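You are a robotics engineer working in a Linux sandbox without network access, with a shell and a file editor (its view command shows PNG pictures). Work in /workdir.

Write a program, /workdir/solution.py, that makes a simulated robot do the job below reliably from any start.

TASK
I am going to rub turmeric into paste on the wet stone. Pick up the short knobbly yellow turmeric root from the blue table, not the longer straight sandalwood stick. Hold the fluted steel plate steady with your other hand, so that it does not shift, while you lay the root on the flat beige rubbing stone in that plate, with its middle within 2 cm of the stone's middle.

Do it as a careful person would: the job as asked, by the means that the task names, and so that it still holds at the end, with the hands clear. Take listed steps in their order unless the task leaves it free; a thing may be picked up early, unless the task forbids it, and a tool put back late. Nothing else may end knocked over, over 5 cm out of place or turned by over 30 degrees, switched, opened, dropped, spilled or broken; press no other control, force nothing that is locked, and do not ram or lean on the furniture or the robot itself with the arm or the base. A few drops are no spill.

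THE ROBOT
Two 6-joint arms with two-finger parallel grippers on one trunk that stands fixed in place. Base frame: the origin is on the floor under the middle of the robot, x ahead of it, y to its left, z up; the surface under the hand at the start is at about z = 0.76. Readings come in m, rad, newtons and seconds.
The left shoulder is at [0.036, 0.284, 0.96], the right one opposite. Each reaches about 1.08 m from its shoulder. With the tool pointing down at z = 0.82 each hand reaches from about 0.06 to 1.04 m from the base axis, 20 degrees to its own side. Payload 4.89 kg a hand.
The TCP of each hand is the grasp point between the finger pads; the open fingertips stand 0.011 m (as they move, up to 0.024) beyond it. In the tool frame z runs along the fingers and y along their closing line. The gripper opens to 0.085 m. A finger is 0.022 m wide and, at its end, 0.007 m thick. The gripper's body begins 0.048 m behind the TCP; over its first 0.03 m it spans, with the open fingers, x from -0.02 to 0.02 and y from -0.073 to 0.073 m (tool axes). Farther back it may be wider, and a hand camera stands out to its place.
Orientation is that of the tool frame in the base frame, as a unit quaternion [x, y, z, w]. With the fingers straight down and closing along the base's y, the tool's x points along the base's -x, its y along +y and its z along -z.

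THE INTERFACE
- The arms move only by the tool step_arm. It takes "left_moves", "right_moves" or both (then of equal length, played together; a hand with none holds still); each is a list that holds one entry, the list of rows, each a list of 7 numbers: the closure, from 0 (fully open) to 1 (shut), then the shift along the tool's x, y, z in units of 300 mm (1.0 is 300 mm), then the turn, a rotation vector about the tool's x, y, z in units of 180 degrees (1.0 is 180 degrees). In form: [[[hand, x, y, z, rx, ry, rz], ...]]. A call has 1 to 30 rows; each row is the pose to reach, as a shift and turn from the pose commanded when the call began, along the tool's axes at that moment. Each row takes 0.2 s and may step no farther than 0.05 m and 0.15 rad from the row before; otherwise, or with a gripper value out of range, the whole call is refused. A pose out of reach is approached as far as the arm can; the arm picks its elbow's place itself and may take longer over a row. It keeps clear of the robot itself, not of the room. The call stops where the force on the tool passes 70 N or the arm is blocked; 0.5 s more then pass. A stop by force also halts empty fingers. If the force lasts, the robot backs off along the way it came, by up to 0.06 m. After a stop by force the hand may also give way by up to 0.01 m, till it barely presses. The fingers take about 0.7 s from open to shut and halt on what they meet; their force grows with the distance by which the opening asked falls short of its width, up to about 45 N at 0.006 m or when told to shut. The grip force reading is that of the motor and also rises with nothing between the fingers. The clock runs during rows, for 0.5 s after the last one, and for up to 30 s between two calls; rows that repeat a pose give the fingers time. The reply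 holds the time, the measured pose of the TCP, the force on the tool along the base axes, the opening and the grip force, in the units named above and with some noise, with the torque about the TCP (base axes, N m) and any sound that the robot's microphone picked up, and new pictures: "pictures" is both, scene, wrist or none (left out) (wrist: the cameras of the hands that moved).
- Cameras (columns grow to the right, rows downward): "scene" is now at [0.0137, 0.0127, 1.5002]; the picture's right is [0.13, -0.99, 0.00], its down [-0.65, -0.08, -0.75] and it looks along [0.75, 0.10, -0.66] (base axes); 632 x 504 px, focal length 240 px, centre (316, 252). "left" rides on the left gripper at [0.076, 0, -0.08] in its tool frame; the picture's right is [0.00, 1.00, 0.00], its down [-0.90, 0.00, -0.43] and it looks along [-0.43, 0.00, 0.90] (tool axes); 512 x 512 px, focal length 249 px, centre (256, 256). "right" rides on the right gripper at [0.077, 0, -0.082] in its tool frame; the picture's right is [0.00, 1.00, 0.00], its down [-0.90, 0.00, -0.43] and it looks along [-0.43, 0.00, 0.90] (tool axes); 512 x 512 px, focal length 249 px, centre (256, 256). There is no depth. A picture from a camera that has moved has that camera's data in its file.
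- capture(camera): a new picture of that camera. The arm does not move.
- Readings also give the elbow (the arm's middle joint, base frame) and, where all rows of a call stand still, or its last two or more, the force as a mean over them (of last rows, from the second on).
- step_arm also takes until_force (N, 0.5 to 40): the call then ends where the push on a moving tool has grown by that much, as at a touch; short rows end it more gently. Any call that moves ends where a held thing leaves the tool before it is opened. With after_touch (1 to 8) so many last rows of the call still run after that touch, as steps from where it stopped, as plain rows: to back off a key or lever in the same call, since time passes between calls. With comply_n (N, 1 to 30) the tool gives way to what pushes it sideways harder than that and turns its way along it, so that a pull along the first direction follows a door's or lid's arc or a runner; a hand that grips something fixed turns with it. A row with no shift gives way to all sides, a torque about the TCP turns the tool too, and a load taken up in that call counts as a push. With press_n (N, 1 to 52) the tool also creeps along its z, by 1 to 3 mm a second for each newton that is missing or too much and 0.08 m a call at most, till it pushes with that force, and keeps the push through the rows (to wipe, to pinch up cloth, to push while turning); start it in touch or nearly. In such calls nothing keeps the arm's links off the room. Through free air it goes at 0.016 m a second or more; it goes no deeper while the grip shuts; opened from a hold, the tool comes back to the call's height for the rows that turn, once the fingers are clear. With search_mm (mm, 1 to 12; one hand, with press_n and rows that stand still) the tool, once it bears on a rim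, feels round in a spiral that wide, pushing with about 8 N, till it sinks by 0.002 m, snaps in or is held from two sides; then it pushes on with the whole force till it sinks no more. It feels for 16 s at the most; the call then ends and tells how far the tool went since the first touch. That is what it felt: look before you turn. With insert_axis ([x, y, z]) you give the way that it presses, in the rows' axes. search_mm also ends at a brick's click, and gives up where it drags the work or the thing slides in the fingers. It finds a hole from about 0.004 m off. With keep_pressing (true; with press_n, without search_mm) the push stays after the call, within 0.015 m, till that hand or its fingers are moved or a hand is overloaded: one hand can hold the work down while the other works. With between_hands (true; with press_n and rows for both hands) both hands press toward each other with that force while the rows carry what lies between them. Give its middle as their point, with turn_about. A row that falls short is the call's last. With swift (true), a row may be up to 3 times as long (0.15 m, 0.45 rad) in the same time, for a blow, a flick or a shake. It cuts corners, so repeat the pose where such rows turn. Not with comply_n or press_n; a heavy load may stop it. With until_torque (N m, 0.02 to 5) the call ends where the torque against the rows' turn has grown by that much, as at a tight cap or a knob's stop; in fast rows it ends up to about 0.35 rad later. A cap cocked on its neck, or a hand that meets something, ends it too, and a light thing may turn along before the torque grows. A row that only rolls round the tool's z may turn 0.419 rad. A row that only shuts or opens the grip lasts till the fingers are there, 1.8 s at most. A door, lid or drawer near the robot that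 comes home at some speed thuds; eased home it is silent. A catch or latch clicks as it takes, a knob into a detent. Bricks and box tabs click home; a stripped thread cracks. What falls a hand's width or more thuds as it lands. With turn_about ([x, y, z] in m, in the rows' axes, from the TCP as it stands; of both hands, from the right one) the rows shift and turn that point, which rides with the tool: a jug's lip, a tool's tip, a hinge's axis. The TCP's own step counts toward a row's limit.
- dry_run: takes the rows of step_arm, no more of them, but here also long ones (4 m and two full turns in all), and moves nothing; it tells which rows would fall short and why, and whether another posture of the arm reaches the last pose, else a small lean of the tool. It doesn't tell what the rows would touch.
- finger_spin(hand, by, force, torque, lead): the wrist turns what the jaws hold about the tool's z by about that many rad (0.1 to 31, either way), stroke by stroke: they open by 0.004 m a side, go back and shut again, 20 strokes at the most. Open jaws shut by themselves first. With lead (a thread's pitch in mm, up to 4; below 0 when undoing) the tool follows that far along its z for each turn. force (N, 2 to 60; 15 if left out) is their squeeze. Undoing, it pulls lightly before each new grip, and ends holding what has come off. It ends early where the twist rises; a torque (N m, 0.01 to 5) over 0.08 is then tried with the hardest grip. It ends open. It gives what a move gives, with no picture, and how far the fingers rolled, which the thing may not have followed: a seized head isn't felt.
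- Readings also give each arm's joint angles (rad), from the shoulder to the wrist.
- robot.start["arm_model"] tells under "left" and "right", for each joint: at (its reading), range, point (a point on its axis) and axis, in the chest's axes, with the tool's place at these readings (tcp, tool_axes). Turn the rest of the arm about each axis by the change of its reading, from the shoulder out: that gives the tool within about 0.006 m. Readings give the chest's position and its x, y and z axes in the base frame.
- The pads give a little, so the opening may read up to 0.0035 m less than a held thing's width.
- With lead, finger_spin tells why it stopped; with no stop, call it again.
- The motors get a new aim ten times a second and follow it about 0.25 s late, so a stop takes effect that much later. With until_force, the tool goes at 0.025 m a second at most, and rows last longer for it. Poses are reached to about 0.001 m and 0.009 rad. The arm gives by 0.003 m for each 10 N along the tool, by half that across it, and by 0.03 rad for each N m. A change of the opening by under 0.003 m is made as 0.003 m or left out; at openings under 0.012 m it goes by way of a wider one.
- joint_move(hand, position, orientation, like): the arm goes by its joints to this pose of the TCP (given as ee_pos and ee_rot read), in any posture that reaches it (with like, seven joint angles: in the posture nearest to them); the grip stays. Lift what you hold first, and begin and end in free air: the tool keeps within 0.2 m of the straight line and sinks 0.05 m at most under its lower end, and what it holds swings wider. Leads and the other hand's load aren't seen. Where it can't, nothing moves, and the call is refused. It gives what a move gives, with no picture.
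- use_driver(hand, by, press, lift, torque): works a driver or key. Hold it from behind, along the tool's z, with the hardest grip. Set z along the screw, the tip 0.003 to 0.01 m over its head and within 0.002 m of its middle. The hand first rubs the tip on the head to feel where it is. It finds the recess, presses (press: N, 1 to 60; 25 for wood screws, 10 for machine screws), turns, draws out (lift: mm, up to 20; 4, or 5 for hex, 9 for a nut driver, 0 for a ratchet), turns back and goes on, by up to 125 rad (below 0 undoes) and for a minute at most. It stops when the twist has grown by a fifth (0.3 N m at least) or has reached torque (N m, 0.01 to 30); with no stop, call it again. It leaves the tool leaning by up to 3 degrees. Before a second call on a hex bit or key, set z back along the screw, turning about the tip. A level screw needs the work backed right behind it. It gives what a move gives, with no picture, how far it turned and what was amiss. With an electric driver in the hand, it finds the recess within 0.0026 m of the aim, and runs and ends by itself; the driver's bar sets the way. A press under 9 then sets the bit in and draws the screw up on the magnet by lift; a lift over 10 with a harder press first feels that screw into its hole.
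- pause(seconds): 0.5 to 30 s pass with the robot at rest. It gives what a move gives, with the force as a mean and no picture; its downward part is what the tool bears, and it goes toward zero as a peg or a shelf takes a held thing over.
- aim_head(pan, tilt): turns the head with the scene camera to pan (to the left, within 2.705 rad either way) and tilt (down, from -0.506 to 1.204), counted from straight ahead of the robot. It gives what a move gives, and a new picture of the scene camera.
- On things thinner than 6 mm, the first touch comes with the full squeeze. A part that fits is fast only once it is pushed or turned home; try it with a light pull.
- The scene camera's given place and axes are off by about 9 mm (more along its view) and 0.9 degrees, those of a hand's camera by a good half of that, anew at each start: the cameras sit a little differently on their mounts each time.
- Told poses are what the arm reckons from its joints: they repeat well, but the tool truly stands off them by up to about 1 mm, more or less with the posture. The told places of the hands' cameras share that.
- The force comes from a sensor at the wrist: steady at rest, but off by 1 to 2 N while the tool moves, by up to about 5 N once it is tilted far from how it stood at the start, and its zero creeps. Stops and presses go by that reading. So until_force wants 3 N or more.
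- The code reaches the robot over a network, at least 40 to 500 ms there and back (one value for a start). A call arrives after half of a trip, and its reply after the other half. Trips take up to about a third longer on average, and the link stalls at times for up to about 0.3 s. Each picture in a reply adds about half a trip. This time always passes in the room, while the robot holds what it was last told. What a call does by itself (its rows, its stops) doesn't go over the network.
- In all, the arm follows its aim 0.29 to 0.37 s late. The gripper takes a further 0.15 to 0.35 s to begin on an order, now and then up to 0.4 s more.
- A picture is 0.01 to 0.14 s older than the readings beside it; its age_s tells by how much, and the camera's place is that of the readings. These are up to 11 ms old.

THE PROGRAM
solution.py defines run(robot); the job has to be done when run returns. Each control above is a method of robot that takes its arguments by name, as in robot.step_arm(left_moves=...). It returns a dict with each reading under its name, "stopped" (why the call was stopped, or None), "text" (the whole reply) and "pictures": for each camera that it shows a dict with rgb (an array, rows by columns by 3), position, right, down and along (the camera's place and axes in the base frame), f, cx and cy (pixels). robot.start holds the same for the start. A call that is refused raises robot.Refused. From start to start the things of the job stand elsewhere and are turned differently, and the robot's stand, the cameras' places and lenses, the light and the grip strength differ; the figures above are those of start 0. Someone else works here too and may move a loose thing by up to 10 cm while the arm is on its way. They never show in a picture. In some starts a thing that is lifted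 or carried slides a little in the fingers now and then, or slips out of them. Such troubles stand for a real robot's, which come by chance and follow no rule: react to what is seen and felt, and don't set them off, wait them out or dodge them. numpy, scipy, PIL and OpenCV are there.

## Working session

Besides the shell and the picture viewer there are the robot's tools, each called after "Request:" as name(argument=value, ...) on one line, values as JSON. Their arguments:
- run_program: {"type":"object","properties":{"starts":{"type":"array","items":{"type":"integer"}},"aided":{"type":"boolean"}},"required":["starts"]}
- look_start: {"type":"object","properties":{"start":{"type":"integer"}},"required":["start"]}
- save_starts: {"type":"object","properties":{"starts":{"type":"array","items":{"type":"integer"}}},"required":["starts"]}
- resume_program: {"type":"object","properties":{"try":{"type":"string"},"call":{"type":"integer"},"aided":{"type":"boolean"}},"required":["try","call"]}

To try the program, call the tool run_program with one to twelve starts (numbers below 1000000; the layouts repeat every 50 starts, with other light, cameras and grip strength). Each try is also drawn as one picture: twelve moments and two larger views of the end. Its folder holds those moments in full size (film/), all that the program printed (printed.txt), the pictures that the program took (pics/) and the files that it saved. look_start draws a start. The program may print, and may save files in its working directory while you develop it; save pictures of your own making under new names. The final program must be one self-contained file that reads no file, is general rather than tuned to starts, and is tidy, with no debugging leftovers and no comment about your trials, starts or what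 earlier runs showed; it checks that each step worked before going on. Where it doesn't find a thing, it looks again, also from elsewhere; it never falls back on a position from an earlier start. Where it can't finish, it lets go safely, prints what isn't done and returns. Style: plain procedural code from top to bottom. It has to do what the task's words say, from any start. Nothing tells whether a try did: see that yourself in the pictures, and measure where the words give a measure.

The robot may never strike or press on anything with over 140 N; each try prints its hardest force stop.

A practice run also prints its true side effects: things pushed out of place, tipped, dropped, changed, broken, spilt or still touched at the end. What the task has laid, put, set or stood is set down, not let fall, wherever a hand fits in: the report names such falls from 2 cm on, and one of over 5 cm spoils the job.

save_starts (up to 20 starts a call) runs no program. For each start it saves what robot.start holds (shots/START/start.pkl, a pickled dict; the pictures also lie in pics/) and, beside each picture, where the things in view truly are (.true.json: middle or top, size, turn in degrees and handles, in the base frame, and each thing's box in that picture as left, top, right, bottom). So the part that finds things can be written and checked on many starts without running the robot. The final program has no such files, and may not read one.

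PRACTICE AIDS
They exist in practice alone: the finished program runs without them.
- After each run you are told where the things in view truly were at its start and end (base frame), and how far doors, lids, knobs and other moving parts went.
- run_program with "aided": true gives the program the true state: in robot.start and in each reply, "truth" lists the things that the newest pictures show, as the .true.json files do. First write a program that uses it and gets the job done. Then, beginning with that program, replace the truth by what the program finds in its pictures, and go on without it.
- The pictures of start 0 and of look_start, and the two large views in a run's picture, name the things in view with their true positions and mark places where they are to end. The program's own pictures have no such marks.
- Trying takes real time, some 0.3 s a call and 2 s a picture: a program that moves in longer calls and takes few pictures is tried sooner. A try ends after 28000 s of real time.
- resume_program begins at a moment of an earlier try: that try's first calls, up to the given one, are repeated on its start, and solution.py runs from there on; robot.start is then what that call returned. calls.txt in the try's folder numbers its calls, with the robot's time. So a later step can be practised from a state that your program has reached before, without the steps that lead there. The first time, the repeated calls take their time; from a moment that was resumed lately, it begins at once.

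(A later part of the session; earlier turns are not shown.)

View /workdir/viz/a.png

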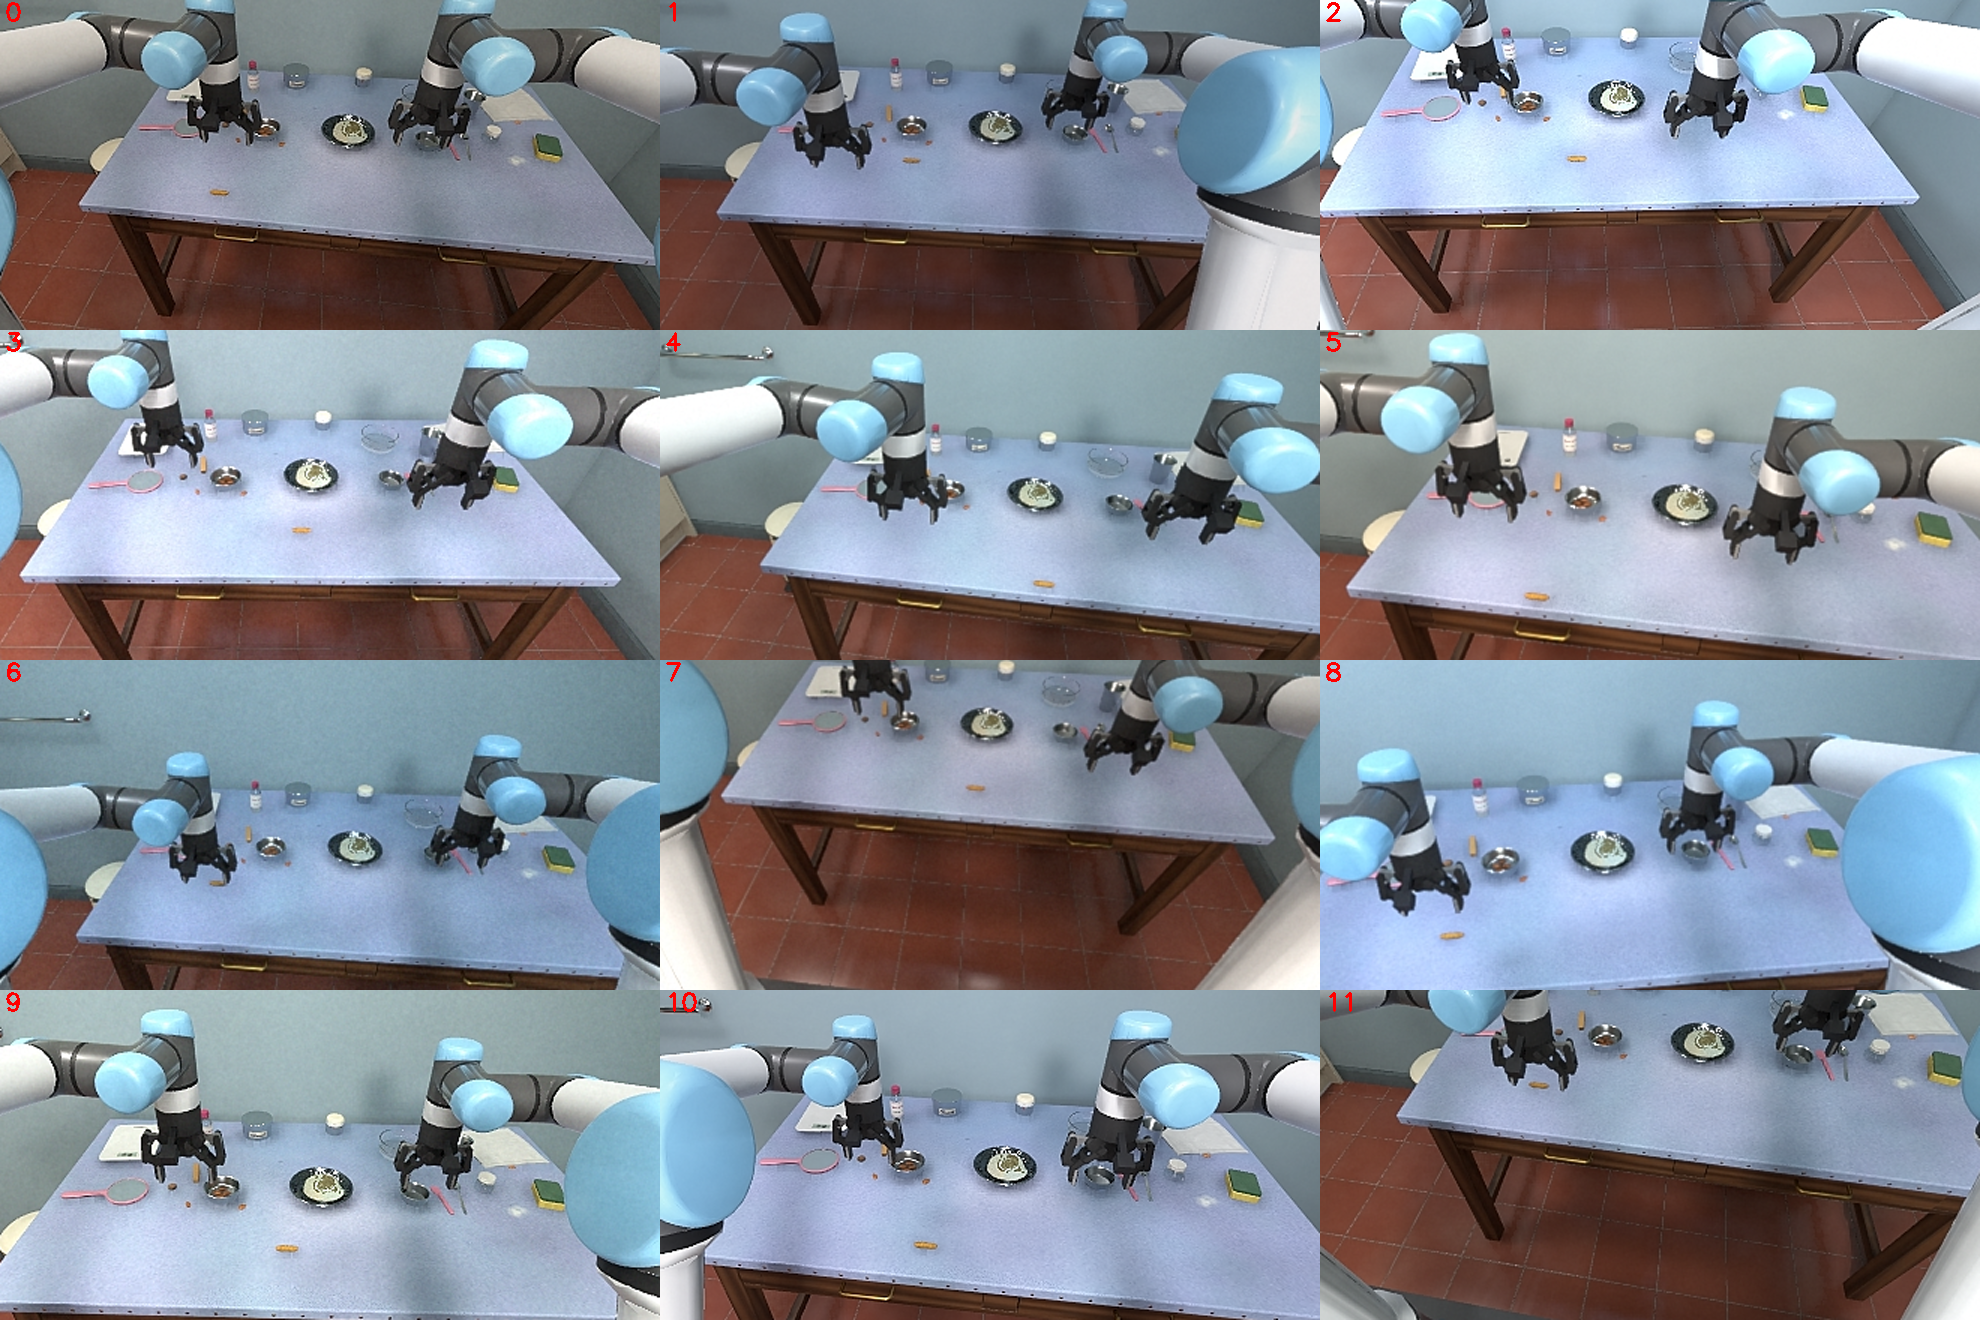

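```bash
cd /workdir; mkdir -p dev; cat > dev/kin.py <<'E'
import numpy as np, pickle
from scipy.spatial.transform import Rotation as Rot
from scipy.optimize import least_squares
st=pickle.load(open('/workdir/shots/0/start.pkl','rb'))
AM=st['arm_model']; CH=np.array(st['chest position'])
def fk(h,q,pts=False):
    m=AM[h]; R=np.eye(3); t=np.zeros(3); P=[]
    for a,p,q0,qq in zip(m['axis'],m['point'],m['at'],q):
        a=np.array(a);p=np.array(p)
        P.append(R@p+t+CH)
        Rj=Rot.from_rotvec(a*(qq-q0)).as_matrix()
        t=t+R@(p-Rj@p); R=R@Rj
    out=R@np.array(m['tcp'])+t+CH, R@np.array(m['tool_axes']).T
    return (out+(P,)) if pts else out
def ik(h,p,R,q0=None):
    m=AM[h]; idx=[0,1,3,4,5,6]
    q=np.array(m['at'] if q0 is None else q0,float)
    lo=np.array(m['range'])[idx,0];hi=np.array(m['range'])[idx,1]
    def f(x):
        qq=q.copy();qq[idx]=x
        pp,RR=fk(h,qq)
        return np.r_[pp-p,0.3*Rot.from_matrix(RR@R.T).as_rotvec()]
    r=least_squares(f,np.clip(q[idx],lo+1e-6,hi-1e-6),bounds=(lo,hi))
    q[idx]=r.x
    return q,np.linalg.norm(r.fun)
def orient(head,lean,roll=0):
    R0=np.diag([-1.,1,-1])
    return Rot.from_euler('z',head).as_matrix()@Rot.from_euler('y',-lean).as_matrix()@R0@Rot.from_euler('z',roll).as_matrix()
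if __name__=='__main__':
    np.set_printoptions(precision=3,suppress=True)
    for h,p in [('right',(1.018,-0.059,0.785)),('right',(1.018,-0.159,0.785)),('right',(1.018,-0.059,0.85)),('right',(0.918,-0.109,0.785)),('right',(0.739,0.318,0.772)),('right',(0.806,0.32,0.772)),('left',(0.948,-0.105,0.78)),('left',(0.85,-0.055,0.78)),('left',(0.968,-0.109,0.785))]:
        b=np.array([0.06,0.42 if h=='left' else -0.42]); d=np.array(p[:2])-b
        head=np.arctan2(d[1],d[0])
        print(h,p,'dist',np.linalg.norm(d).round(3),'head',np.degrees(head).round())
        for lean in range(0,70,10):
            q,e=ik(h,np.array(p),orient(head,np.radians(lean)))
            print('   ',lean,round(e,4),q)
E
python3 dev/kin.py
```

```text
right (1.018, -0.059, 0.785) dist 1.024 head 21.0
    0 0.0777 [ 0.215  1.499  0.     0.035  1.69   1.547 -0.144]
    10 0.0465 [ 0.214  1.516  0.     0.035  1.812  1.531 -0.141]
    20 0.0171 [ 0.214  1.538  0.     0.035  1.949  1.516 -0.136]
    30 0.0 [ 0.211  1.432  0.     0.328  2.279  1.497 -0.129]
    40 0.0 [ 0.205  1.36   0.     0.583  2.635  1.471 -0.119]
    50 0.0 [ 0.2    1.364  0.     0.691  2.922  1.448 -0.104]
    60 0.0 [ 0.195  1.413  0.     0.714  3.169  1.428 -0.083]
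right (1.018, -0.159, 0.785) dist 0.993 head 15.0
    0 0.0535 [ 0.12   1.49   0.     0.035  1.635  1.554 -0.145]
    10 0.0216 [ 0.12   1.506  0.     0.035  1.756  1.539 -0.142]
    20 0.0 [ 0.118  1.393  0.     0.323  2.062  1.52  -0.139]
    30 0.0 [ 0.112  1.281  0.     0.646  2.445  1.494 -0.134]
    40 0.0 [ 0.105  1.255  0.     0.807  2.755  1.468 -0.124]
    50 0.0 [ 0.099  1.275  0.     0.889  3.03   1.443 -0.108]
    60 0.0 [ 0.094  1.329  0.     0.906  3.276  1.422 -0.087]
right (1.018, -0.059, 0.85) dist 1.024 head 21.0
    0 0.0824 [ 0.214  1.427  0.     0.035  1.63   1.546 -0.144]
    10 0.0504 [ 0.214  1.442  0.     0.035  1.749  1.53  -0.141]
    20 0.02 [ 0.213  1.462  0.     0.035  1.879  1.515 -0.136]
    30 0.0 [ 0.211  1.362  0.     0.306  2.187  1.497 -0.129]
    40 0.0 [ 0.205  1.27   0.     0.597  2.559  1.471 -0.119]
    50 0.0 [ 0.2    1.262  0.     0.729  2.857  1.448 -0.104]
    60 0.0 [ 0.195  1.299  0.     0.777  3.117  1.428 -0.083]
right (0.918, -0.109, 0.785) dist 0.913 head 20.0
    0 0.0 [ 0.2    1.327  0.     0.336  1.662  1.571 -0.147]
    10 0.0 [ 0.193  1.16   0.     0.731  2.064  1.544 -0.152]
    20 0.0 [ 0.186  1.087  0.     0.959  2.39   1.516 -0.153]
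    30 0.0 [ 0.178  1.06   0.     1.115  2.692  1.486 -0.148]
    40 0.0 [ 0.17   1.069  0.     1.219  2.979  1.457 -0.137]
    50 0.0 [ 0.162  1.109  0.     1.275  3.248  1.429 -0.12 ]
    60 0.0 [ 0.156  1.175  0.     1.284  3.498  1.405 -0.097]
right (0.739, 0.318, 0.772) dist 1.003 head 47.0
    0 0.0607 [ 0.682  1.508  0.     0.035  1.666  1.552 -0.144]
    10 0.0292 [ 0.681  1.524  0.     0.035  1.789  1.537 -0.142]
    20 0.0 [ 0.681  1.522  0.     0.088  1.955  1.521 -0.137]
    30 0.0 [ 0.675  1.338  0.     0.56   2.417  1.495 -0.132]
    40 0.0 [ 0.668  1.306  0.     0.735  2.733  1.469 -0.122]
    50 0.0 [ 0.662  1.324  0.     0.819  3.009  1.445 -0.106]
    60 0.0 [ 0.657  1.378  0.     0.834  3.253  1.424 -0.085]
right (0.806, 0.32, 0.772) dist 1.051 head 45.0
    0 0.0988 [ 0.635  1.52   0.     0.035  1.75   1.54  -0.143]
    10 0.0684 [ 0.635  1.539  0.     0.035  1.873  1.525 -0.14 ]
    20 0.0401 [ 0.634  1.562  0.     0.035  2.011  1.509 -0.135]
    30 0.0149 [ 0.634  1.593  0.     0.035  2.169  1.493 -0.127]
    40 0.0 [ 0.631  1.535  0.     0.245  2.473  1.474 -0.115]
    50 0.0 [ 0.626  1.498  0.     0.437  2.801  1.452 -0.1  ]
    60 0.0 [ 0.621  1.541  0.     0.467  3.05   1.432 -0.081]
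left (0.948, -0.105, 0.78) dist 1.032 head -31.0
    0 0.0837 [ 0.388  1.507  0.     0.035  1.709  1.545 -0.144]
    10 0.0527 [ 0.388  1.524  0.     0.035  1.832  1.53  -0.141]
    20 0.0236 [ 0.387  1.547  0.     0.035  1.969  1.514 -0.136]
    30 0.0 [ 0.386  1.513  0.     0.171  2.204  1.497 -0.128]
    40 0.0 [ 0.38   1.401  0.     0.508  2.602  1.472 -0.118]
    50 0.0 [ 0.375  1.4    0.     0.627  2.894  1.449 -0.103]
    60 0.0 [ 0.37   1.448  0.     0.651  3.14   1.429 -0.082]
left (0.85, -0.055, 0.78) dist 0.922 head -31.0
    0 0.0 [ 0.395  1.417  0.     0.162  1.579  1.571 -0.146]
    10 0.0 [ 0.388  1.198  0.     0.667  2.038  1.544 -0.151]
    20 0.0 [ 0.381  1.118  0.     0.909  2.372  1.516 -0.151]
    30 0.0 [ 0.373  1.088  0.     1.071  2.676  1.487 -0.146]
    40 0.0 [ 0.366  1.095  0.     1.177  2.963  1.458 -0.135]
    50 0.0 [ 0.358  1.134  0.     1.233  3.232  1.431 -0.118]
    60 0.0 [ 0.352  1.199  0.     1.241  3.48   1.407 -0.096]
left (0.968, -0.109, 0.785) dist 1.051 head -30.0
    0 0.0992 [ 0.382  1.506  0.     0.035  1.737  1.54  -0.143]
    10 0.0686 [ 0.381  1.524  0.     0.035  1.86   1.525 -0.14 ]
    20 0.0401 [ 0.38   1.547  0.     0.035  1.997  1.509 -0.135]
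    30 0.0145 [ 0.38   1.578  0.     0.035  2.153  1.493 -0.127]
    40 0.0 [ 0.377  1.511  0.     0.263  2.467  1.474 -0.116]
    50 0.0 [ 0.372  1.473  0.     0.455  2.795  1.452 -0.1  ]
    60 0.0 [ 0.368  1.514  0.     0.491  3.046  1.432 -0.081]
```

```bash
cd /workdir; cat > dev/base.py <<'E'
import numpy as np, pickle
from scipy.spatial.transform import Rotation as Rot

def orient(head,lean,roll=0):
    R0=np.diag([-1.,1,-1])
    return Rot.from_euler('z',head).as_matrix()@Rot.from_euler('y',-lean).as_matrix()@R0@Rot.from_euler('z',roll).as_matrix()
class S: pass
def pose(h):
    return np.array(S.last[h+'_ee_pos']),Rot.from_quat(S.last[h+'_ee_rot']).as_matrix()
def move(robot,h,p,R,grip=0,step=0.04,hold=0,**kw):
    p0,R0=pose(h)
    d=R0.T@(np.array(p)-p0); rv=Rot.from_matrix(R0.T@R).as_rotvec()
    n=int(max(1,np.ceil(np.linalg.norm(d)/step),np.ceil(np.linalg.norm(rv)/0.13)))
    rows=[[grip,*(d*i/n/0.3),*(rv*i/n/np.pi)] for i in range(1,n+1)]
    rows+=[rows[-1]]*hold
    rows=[[float(x) for x in r] for r in rows]
    kw.setdefault('pictures','none')
    S.last=robot.step_arm(**{h+'_moves':[rows]},**kw)
    r=S.last
    print(h,'t',r['time_s'],'pos',r[h+'_ee_pos'],'err',np.round(np.array(r[h+'_ee_pos'])-p,4),'F',r[h+'_contact_force'],'T',r[h+'_wrist_torque'],'w',r[h+'_gripper_width'],r[h+'_finger_force'],r['stopped'])
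    return r
def truth(r,name):
    t=r['truth']
    if isinstance(t,dict): t=t['things']
    for x in t:
        if x['name']==name: return x
E
cat dev/base.py > solution.py; cat >> solution.py <<'E'
def run(robot):
    S.last=robot.start
    print(robot.start['truth'])
    P=np.array(truth(robot.start,'fluted steel plate')['centre'])
    T=np.array(truth(robot.start,'turmeric root')['centre'])
    d=np.radians
    r=move(robot,'left',T+[0,0,0.10],orient(0,0),pictures='both')
    print(r['text'])
    move(robot,'left',T+[0,0,0.06],orient(d(-45),0),pictures='wrist')
    move(robot,'left',[0.65,0.3,0.95],orient(0,0))
    move(robot,'right',P+[-0.06,0,0.15],orient(0,0),pictures='wrist')
    move(robot,'right',P+[0.0,0,0.10],orient(d(15),d(10)),pictures='wrist')
    move(robot,'right',P+[-0.02,0,0.07],orient(d(15),d(30)),pictures='wrist')
    move(robot,'right',P+[-0.14,0,0.10],orient(d(0),d(50),d(90)),pictures='wrist')
    move(robot,'right',P+[-0.14,0,0.075],orient(d(0),d(75),d(90)),pictures='wrist')
    move(robot,'right',P+[-0.14,0,0.04],orient(d(0),d(75),d(90)),grip=1,hold=3,pictures='both')
    move(robot,'right',P+[-0.14,0,0.15],orient(d(0),d(30)),grip=0)
    print(robot.capture(camera='left').keys())
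E
```

```text
(no output)
```

Request:
run_program(starts=[2], aided=true)

```text
start 2: the program ran to its end; ended at 27 s after 11 calls; force stops 0; side effects: none; picture: runs/003_start2/film.png
truly, at the start (base frame, m): turmeric root middle [0.678, 0.022, 0.767], turned -90.0 degrees; fluted steel plate middle [0.925, -0.101, 0.771], turned -90.0 degrees; rubbing stone top [0.918, -0.109, 0.775], turned -90.0 degrees; almond middle [0.85, 0.261, 0.764], turned 30.0 degrees; almond middle [0.845, 0.114, 0.764], turned -50.0 degrees; almond middle [0.88, 0.178, 0.768], turned 105.0 degrees; wide steel bowl middle [0.895, 0.175, 0.776], turned -90.0 degrees; almond middle [0.898, 0.191, 0.768], turned 80.0 degrees; almond middle [0.895, 0.161, 0.768], turned -70.0 degrees; almond middle [0.915, 0.174, 0.768], turned -85.0 degrees; left table drawer middle [0.727, 0.215, 0.645], slid to 0.0 (shut 0.0, open 0.3); nutmeg middle [0.92, 0.32, 0.769], turned -70.0 degrees; sandalwood stick middle [0.99, 0.265, 0.768], turned 10.0 degrees; hand mirror middle [0.89, 0.5, 0.766], turned -82.0 degrees
truly, at the end (base frame, m): turmeric root middle [0.678, 0.022, 0.767], turned -90.0 degrees; fluted steel plate middle [0.925, -0.101, 0.771], turned -90.0 degrees; rubbing stone top [0.918, -0.109, 0.775], turned -90.0 degrees; rubbing stone middle [0.925, -0.108, 0.769], turned -90.0 degrees; almond middle [0.845, 0.114, 0.764], turned -50.0 degrees; almond middle [0.85, 0.261, 0.764], turned 30.0 degrees; small steel bowl middle [0.895, -0.355, 0.775], turned -90.0 degrees; almond middle [0.88, 0.178, 0.768], turned 105.0 degrees; almond middle [0.895, 0.161, 0.768], turned -70.0 degrees; left table drawer middle [0.727, 0.215, 0.645], slid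 to 0.0 (shut 0.0, open 0.3); nutmeg middle [0.92, 0.32, 0.769], turned -70.0 degrees; almond middle [0.898, 0.191, 0.768], turned 80.0 degrees; wide steel bowl middle [0.895, 0.175, 0.776], turned -90.0 degrees; almond middle [0.915, 0.174, 0.768], turned -85.0 degrees; hand mirror middle [0.89, 0.5, 0.766], turned -82.0 degrees; sandalwood stick middle [0.99, 0.265, 0.768], turned 10.0 degrees
truly, parts that move: left table drawer slides from 0 (shut) to 300 (open) mm: 0 at the start, 0 to 0 on the way, 0 at the end; dial turns from 0 (shut) to 355 (open) degrees: 0 at the start, 0 to 0 on the way, 0 at the end; right table drawer slides from 0 (shut) to 300 (open) mm: 0 at the start, 0 to 0 on the way, 0 at the end
0, 'tilt': 0, 'foot_top_z': [0.76, 0.772], 'handles': [[0.88, 0.57, 0.766]]}]
left t 2.9 pos [0.6781, 0.0227, 0.8674] err [0.0001 0.0007 0.0004] F [-0.6, 0.1, -0.1] T [-0.02, -0.09, 0.01] w 0.0852 0.0 None
time_s: 2.9
left_ee_pos: [0.6781, 0.0227, 0.8674]
left_ee_rot: [0.001, 1.0, 0.0, 0.0]
left_contact_force: [-0.6, 0.1, -0.1]
left_wrist_torque: [-0.02, -0.09, 0.01]
left_gripper_width: 0.0852
left_finger_force: 0.0
left_joint angles: [0.387, 0.696, 0.0, 1.342, 2.039, 1.571, 0.387]
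left_elbow: [0.3101, 0.3099, 1.2859]
right_ee_pos: [0.5139, -0.2238, 1.0148]
right_ee_rot: [0.0, 1.0, 0.0, 0.0]
right_contact_force: [0.1, 0.2, -0.1]
right_wrist_torque: [-0.02, 0.02, 0.01]
right_gripper_width: 0.0852
right_finger_force: 0.1
right_joint angles: [0.134, 0.014, 0.0, 1.89, 1.904, 1.571, 0.134]
right_elbow: [0.0649, -0.4119, 1.3849]
left joints allow a turn about the tool's z of: [3.316, -2.618]
chest position: [-0.0001, 0.0, 0.96]
chest axes: [[1.0, 0.0, 0.0], [0.0, 1.0, 0.0], [0.0, 0.0, 1.0]]
head pan, tilt: [-0.033, 0.834]
left t 6.3 pos [0.6783, 0.0214, 0.8273] err [ 0.0003 -0.0006  0.0003] F [-0.1, 0.1, 0.1] T [0.0, -0.01, 0.02] w 0.0852 0.0 None
left t 8.8 pos [0.6497, 0.3002, 0.9491] err [-0.0003  0.0002 -0.0009] F [-0.1, 0.2, 0.1] T [-0.02, -0.01, 0.0] w 0.0852 0.0 None
right t 11.6 pos [0.8643, -0.1, 0.9206] err [-0.0007  0.001  -0.0004] F [0.1, -0.4, 0.5] T [0.06, 0.0, 0.02] w 0.0852 0.1 None
right t 13.3 pos [0.925, -0.1022, 0.8705] err [ 0.     -0.0012 -0.0005] F [0.1, -0.1, 0.6] T [0.01, 0.04, 0.0] w 0.0852 0.1 None
right t 14.8 pos [0.9051, -0.1006, 0.8424] err [0.0001 0.0004 0.0014] F [0.8, 0.5, 0.5] T [-0.08, 0.14, -0.05] w 0.0852 0.0 None
right t 18.6 pos [0.7853, -0.1002, 0.8706] err [ 0.0003  0.0008 -0.0004] F [1.0, 1.6, 0.5] T [-0.19, 0.16, -0.26] w 0.0852 0.0 None
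right t 20.6 pos [0.7862, -0.1009, 0.8513] err [0.0012 0.0001 0.0053] F [0.0, 1.8, 0.9] T [-0.15, 0.11, -0.37] w 0.0852 0.1 stopped in row 4 (right hand): the arm was blocked (forearm on something outside); the commanded pose is now the measured one
right t 22.7 pos [0.7882, -0.1012, 0.8674] err [ 0.0032 -0.0002  0.0564] F [0.7, 2.3, 0.7] T [-0.17, 0.14, -0.44] w 0.0 16.5 stopped in row 2 (right hand): the arm was blocked (forearm on something outside); the commanded pose is now the measured one
right t 26.7 pos [0.7843, -0.1007, 0.9212] err [-0.0007  0.0003  0.0002] F [0.6, 0.8, 0.2] T [-0.12, 0.09, -0.11] w 0.0852 0.0 None
dict_keys(['stopped', 'text', 'taken', 'truth', 'pictures'])
```

```bash
cd /workdir; ls runs/003_start2 runs/003_start2/pics; cat runs/003_start2/calls.txt | cut -c1-200; python3 -c "
import cv2,numpy as np,glob
fs=sorted(f for f in glob.glob('runs/003_start2/pics/*.png') if 'scene' not in f)
print(fs)
ims=[]
for f in fs:
    im=cv2.imread(f); im=cv2.resize(im,(512,512)); cv2.putText(im,f.split('/')[-1],(5,20),0,0.7,(0,0,255),2); ims.append(im)
while len(ims)%4: ims.append(ims[0]*0)
cv2.imwrite('viz/a.png',np.vstack([np.hstack(ims[i:i+4]) for i in range(0,len(ims),4)]))
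"
```

```text
runs/003_start2:
calls.txt
film
film.png
pics
printed.txt
solution.py

runs/003_start2/pics:
000_left.json
000_left.png
000_right.json
000_right.png
000_scene.json
000_scene.png
001_left.json
001_left.png
001_scene.json
001_scene.png
002_left.json
002_left.png
005_right.json
005_right.png
006_right.json
006_right.png
007_right.json
007_right.png
009_right.json
009_right.png
010_right.json
010_right.png
012_right.json
012_right.png
012_scene.json
012_scene.png
014_left.json
014_left.png
1 2.9 s step_arm
2 6.3 s step_arm
3 8.8 s step_arm
4 11.6 s step_arm
5 13.3 s step_arm
6 14.8 s step_arm
7 18.6 s step_arm
8 20.6 s step_arm
9 22.7 s step_arm
10 26.7 s step_arm
11 27.0 s capture
['runs/003_start2/pics/000_left.png', 'runs/003_start2/pics/000_right.png', 'runs/003_start2/pics/001_left.png', 'runs/003_start2/pics/002_left.png', 'runs/003_start2/pics/005_right.png', 'runs/003_start2/pics/006_right.png', 'runs/003_start2/pics/007_right.png', 'runs/003_start2/pics/009_right.png', 'runs/003_start2/pics/010_right.png', 'runs/003_start2/pics/012_right.png', 'runs/003_start2/pics/014_left.png']
```

View /workdir/viz/a.png

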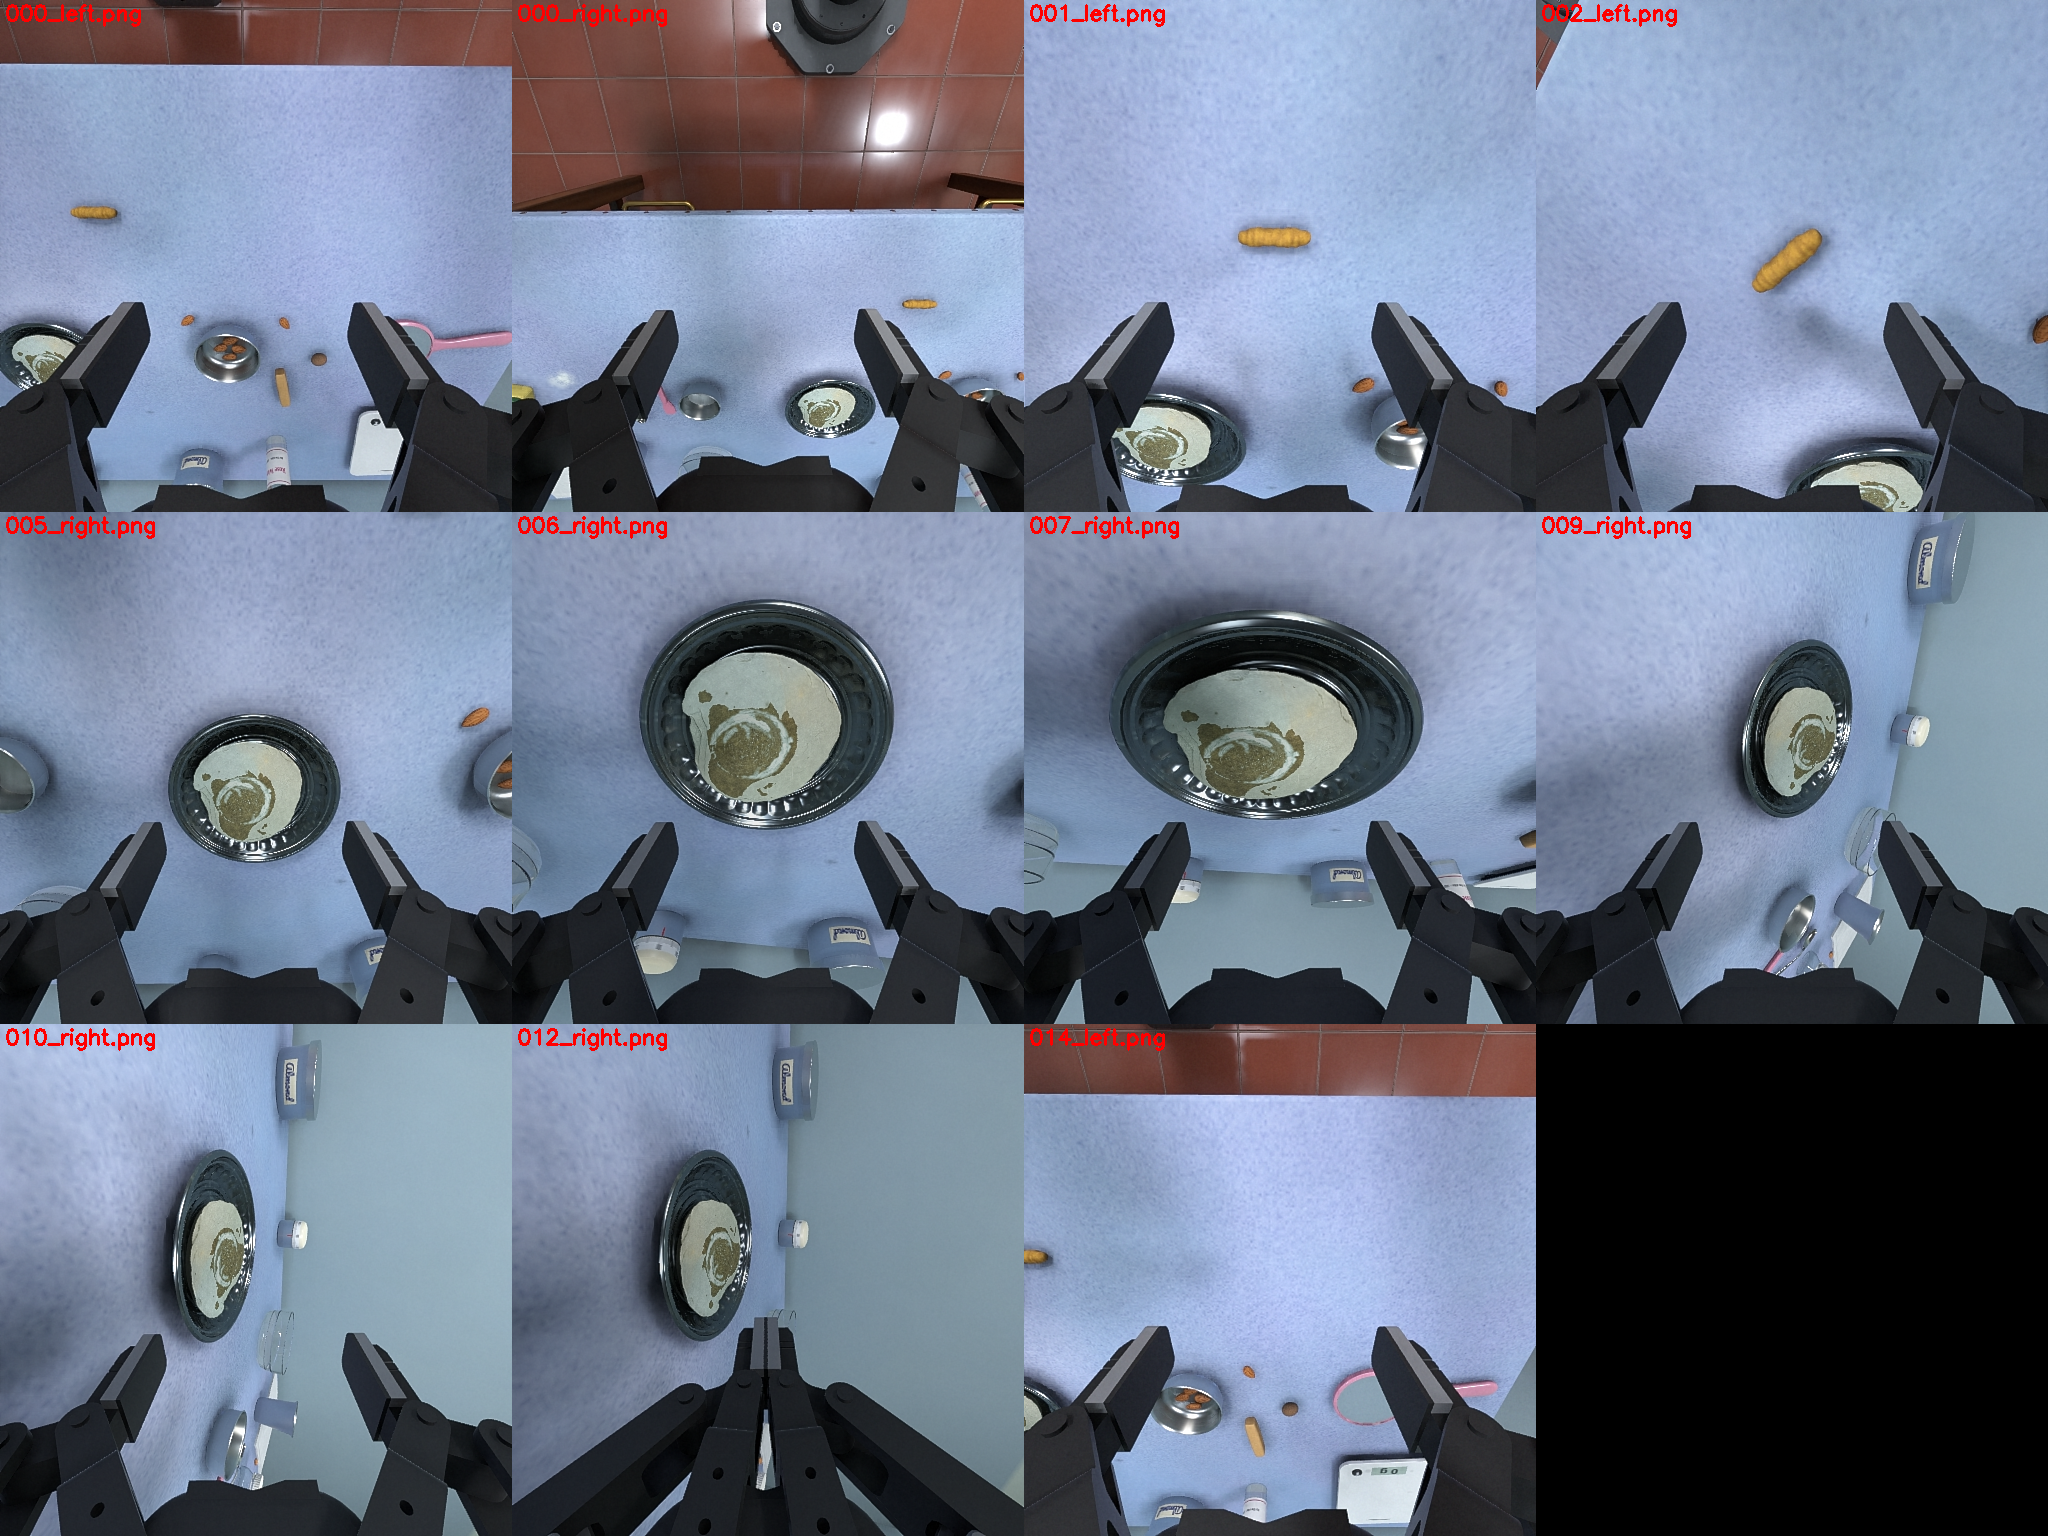

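View /workdir/runs/003_start2/film.png

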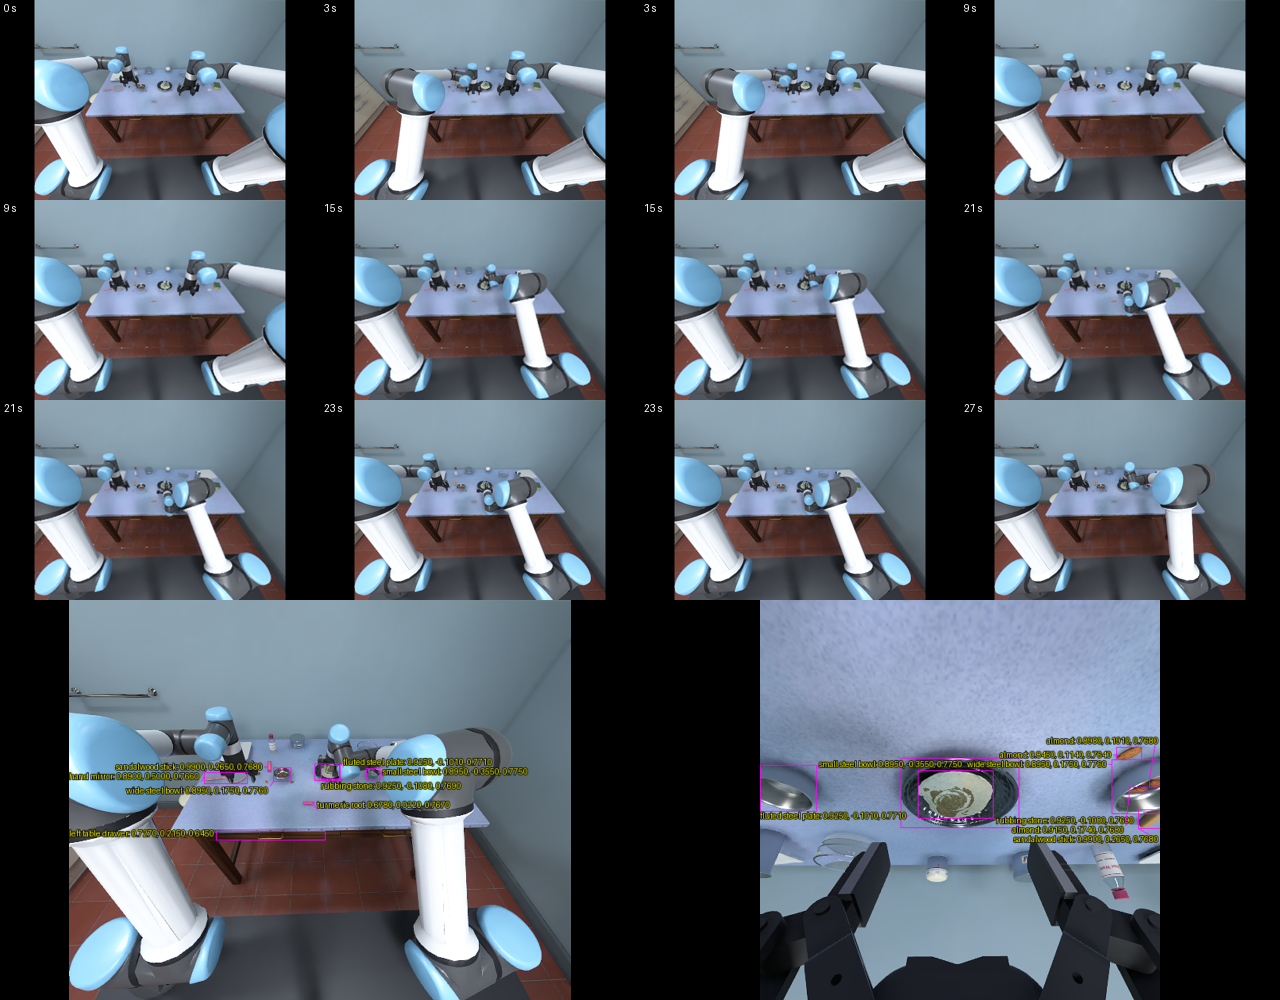

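```bash
cd /workdir; grep -o "{'name': 'rubbing stone'[^}]*}" runs/003_start2/printed.txt;  grep -o "{'name': 'fluted[^}]*}" runs/003_start2/printed.txt; grep -o "{'name': 'turmeric[^}]*}" runs/003_start2/printed.txt; cat > dev/vis.py <<'E'
import cv2,numpy as np,json
def load(f):
    c=json.load(open(f.replace('.png','.json')))
    for k in ['position','right','down','along']: c[k]=np.array(c[k])
    c['rgb']=cv2.imread(f)[:,:,::-1].copy()
    return c
def project(c,P):
    d=np.asarray(P,float)-c['position']
    z=d@c['along']
    return np.stack([c['cx']+c['f']*(d@c['right'])/z,c['cy']+c['f']*(d@c['down'])/z],-1)
def ortho(c,xy,z,half,res):
    g=np.arange(-half,half,res)
    X,Y=np.meshgrid(xy[0]-g,xy[1]-g,indexing='ij')
    uv=project(c,np.stack([X,Y,0*X+z],-1)).astype(np.float32)
    return cv2.remap(c['rgb'],uv[...,0]-.5,uv[...,1]-.5,cv2.INTER_CUBIC)
E
python3 -c "
import sys;sys.path.insert(0,'dev')
from vis import *
c=load('runs/003_start2/pics/006_right.png')
o=ortho(c,(0.925,-0.101),0.775,0.1,0.00025)
o=(255*(o/255)**0.6).astype(np.uint8)
cv2.drawMarker(o,(400+32,400+28),(255,0,0));cv2.drawMarker(o,(400+28,400),(0,255,0));cv2.drawMarker(o,(400,400),(0,0,255))
c=load('runs/003_start2/pics/010_right.png')
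b=cv2.resize(c['rgb'][110:330,110:330],(800,800),interpolation=cv2.INTER_CUBIC)
b=np.rot90((255*(b/255)**0.6).astype(np.uint8))
cv2.imwrite('viz/a.png',np.hstack([o,b])[:,:,::-1])
"
```

```text
{'name': 'rubbing stone', 'top': [0.918, -0.109, 0.775], 'size': [0.08, 0.08], 'yaw': -90.0}
{'name': 'fluted steel plate', 'centre': [0.925, -0.101, 0.771], 'size': [0.181, 0.181, 0.022], 'yaw': -90.0, 'tilt': 0, 'foot_top_z': [0.76, 0.782]}
{'name': 'turmeric root', 'centre': [0.678, 0.022, 0.767], 'size': [0.054, 0.015, 0.013], 'yaw': -90.0, 'tilt': 0, 'foot_top_z': [0.76, 0.773]}
```

View /workdir/viz/a.png

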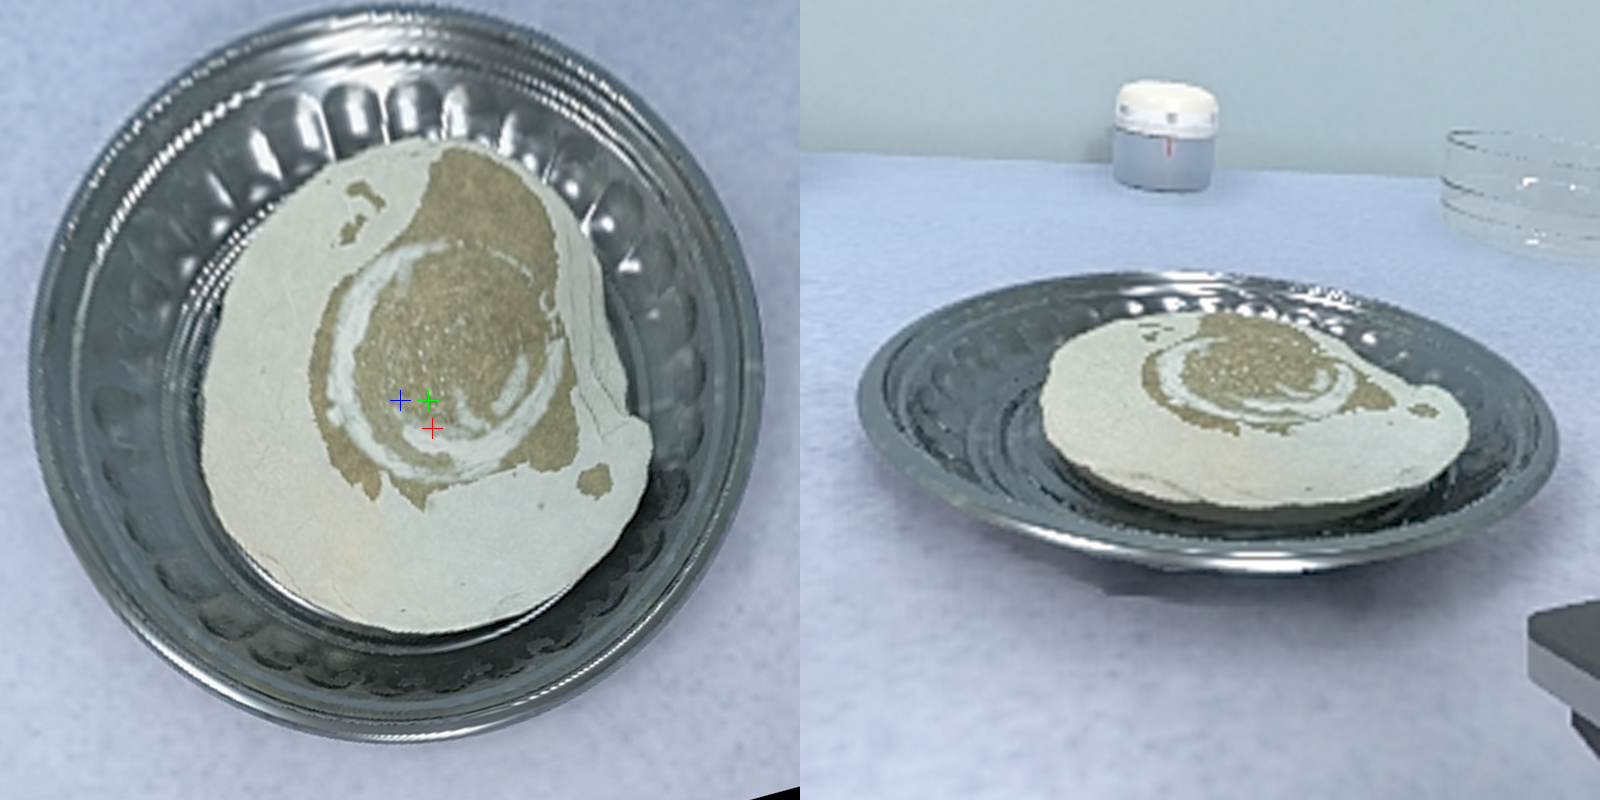

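```bash
cd /workdir; cat dev/base.py > solution.py; cat >> solution.py <<'E'
def run(robot):
    S.last=robot.start
    P=np.array(truth(robot.start,'fluted steel plate')['centre'])
    d=np.radians
    head=np.arctan2(P[1]-0.42,P[0]-0.06)
    def show(r):
        t=truth(r,'fluted steel plate'); s=truth(r,'rubbing stone')
        print('     plate',t['centre'],t['yaw'],t['tilt'],t['foot_top_z'],s.get('top'),s.get('centre'))
        return np.array(t['centre'])
    for lean,g,depth in [(48,0.004,0.012),(42,0.004,0.013)]:
        print('=== ',lean,g,depth)
        th=d(lean)
        R=orient(head,th,d(90))
        u=np.array([np.cos(head),np.sin(head),0]); a=R[:,2]; n=R[:,1]
        E=np.array([P[0],P[1],0.781])-0.0905*u
        G=E+g*n+(depth-0.0245)*a
        c=lambda w:1-w/0.085
        move(robot,'left',G-0.05*a+[0,0,0.05],R,grip=c(0.02),pictures='wrist')
        move(robot,'left',G-0.03*a,R,grip=c(0.02),pictures='wrist')
        show(move(robot,'left',G,R,grip=c(0.02),step=0.004,until_force=4,pictures='wrist'))
        for w in [0.016,0.012,0.008,0.004,0]:
            P=show(move(robot,'left',G,R,grip=c(w),hold=3,pictures='wrist'))
        print(S.last['text'])
        show(move(robot,'left',G,R,grip=c(0.02),hold=3,pictures='wrist'))
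        P=show(move(robot,'left',G-0.04*a,R,grip=c(0.02),step=0.01,pictures='wrist'))
E
```

```text
(no output)
```

Request:
run_program(starts=[0], aided=true)

```text
start 0: the program ran to its end; ended at 44 s after 20 calls; force stops 0; side effects: none; picture: runs/004_start0/film.png
truly, at the start (base frame, m): turmeric root middle [0.662, 0.267, 0.767], turned -90.0 degrees; fluted steel plate middle [0.975, -0.101, 0.771], turned -90.0 degrees; rubbing stone top [0.968, -0.109, 0.775], turned -90.0 degrees; almond middle [0.895, 0.114, 0.764], turned -50.0 degrees; almond middle [0.9, 0.261, 0.764], turned 30.0 degrees
truly, at the end (base frame, m): fluted steel plate middle [0.978, -0.103, 0.771], turned -90.0 degrees; rubbing stone top [0.971, -0.111, 0.775], turned -90.0 degrees; rubbing stone middle [0.978, -0.11, 0.769], turned -90.0 degrees; almond middle [0.895, 0.114, 0.764], turned -50.0 degrees; wide steel bowl middle [0.945, 0.175, 0.776], turned -90.0 degrees; almond middle [0.9, 0.261, 0.764], turned 30.0 degrees; left table drawer middle [0.777, 0.215, 0.645], slid to 0.0 (shut 0.0, open 0.3); small steel bowl middle [0.945, -0.355, 0.775], turned -90.0 degrees; sandalwood stick middle [1.04, 0.265, 0.768], turned 10.0 degrees; face-pack spatula middle [0.945, -0.436, 0.764], turned 7.0 degrees; right table drawer middle [0.777, -0.415, 0.645], slid to 0.0 (shut 0.0, open 0.3); lid middle [1.29, 0.1, 0.816], turned -82.0 degrees; almond tin middle [1.29, 0.1, 0.79], turned -82.0 degrees; glass bowl middle [1.177, -0.365, 0.788], turned -90.0 degrees
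truly, parts that move: left table drawer slides from 0 (shut) to 300 (open) mm: 0 at the start, 0 to 0 on the way, 0 at the end; right table drawer slides from 0 (shut) to 300 (open) mm: 0 at the start, 0 to 0 on the way, 0 at the end
ne
     plate [0.977, -0.102, 0.771] -90.0 0 [0.76, 0.782] [0.969, -0.11, 0.775] None
left t 30.9 pos [0.894, -0.0546, 0.7922] err [-0.0003  0.0003 -0.    ] F [0.5, -0.3, -0.9] T [0.01, 0.0, -0.02] w 0.016 0.0 None
     plate [0.977, -0.102, 0.771] -90.0 0 [0.76, 0.782] [0.969, -0.11, 0.775] None
left t 32.9 pos [0.8939, -0.0546, 0.7921] err [-0.0004  0.0003 -0.0001] F [0.4, -0.6, -0.5] T [0.07, 0.02, 0.0] w 0.012 0.1 None
     plate [0.977, -0.102, 0.771] -90.0 0 [0.76, 0.782] [0.969, -0.11, 0.775] None
left t 34.9 pos [0.895, -0.0553, 0.7921] err [ 0.0007 -0.0004 -0.0001] F [-0.3, 0.1, -3.0] T [-0.02, -0.07, -0.01] w 0.0081 0.6 None
     plate [0.978, -0.103, 0.771] -90.0 0 [0.76, 0.782] [0.971, -0.111, 0.775] None
left t 37.5 pos [0.8943, -0.0546, 0.793] err [0.     0.0003 0.0008] F [1.2, -0.8, -1.1] T [-0.07, -0.19, 0.06] w 0.0064 42.1 None
     plate [0.978, -0.103, 0.771] -90.0 0 [0.759, 0.783] [0.971, -0.111, 0.775] None
left t 39.6 pos [0.894, -0.0548, 0.7923] err [-0.0003  0.0001  0.0001] F [0.0, -0.6, 0.2] T [-0.18, -0.2, -0.06] w 0.0064 42.0 None
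     plate [0.978, -0.103, 0.771] -90.0 0 [0.76, 0.782] [0.971, -0.111, 0.775] None
time_s: 39.6
left_ee_pos: [0.894, -0.0548, 0.7923]
left_ee_rot: [0.806, 0.469, 0.181, 0.312]
left_contact_force: [0.0, -0.6, 0.2]
left_mean force: [-0.35, -0.78, -0.09]
left_wrist_torque: [-0.18, -0.2, -0.06]
left_gripper_width: 0.0064
left_finger_force: 42.0
left_joint angles: [0.349, 1.162, 0.0, 1.019, 2.911, 1.457, -1.695]
left_elbow: [0.4239, 0.28, 1.1291]
right_ee_pos: [0.607, -0.2081, 1.0463]
right_ee_rot: [0.001, 1.0, 0.0, 0.0]
right_contact_force: [0.8, 0.2, -0.1]
right_mean force: [0.86, 0.26, 0.06]
right_wrist_torque: [-0.04, 0.14, 0.03]
right_gripper_width: 0.0851
right_finger_force: 0.1
right_joint angles: [0.14, 0.211, 0.0, 1.585, 1.796, 1.571, 0.14]
right_elbow: [0.1471, -0.4011, 1.3761]
left joints allow a turn about the tool's z of: [1.222, -4.712]
chest position: [-0.0, -0.0, 0.9601]
chest axes: [[1.0, 0.0, 0.0001], [0.0, 1.0, 0.0], [-0.0001, 0.0, 1.0]]
head pan, tilt: [0.127, 0.717]
left t 41.6 pos [0.8941, -0.0549, 0.7924] err [-0.0002 -0.      0.0002] F [0.9, -1.1, -1.3] T [0.08, 0.01, 0.02] w 0.0199 0.0 None
     plate [0.978, -0.103, 0.771] -90.0 0 [0.76, 0.782] [0.971, -0.111, 0.775] None
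left t 43.6 pos [0.8714, -0.0414, 0.8214] err [ 0.0004  0.0002 -0.0005] F [0.6, -0.6, -1.2] T [0.02, 0.0, 0.0] w 0.0199 0.1 None
     plate [0.978, -0.103, 0.771] -90.0 0 [0.76, 0.782] [0.971, -0.111, 0.775] None
```

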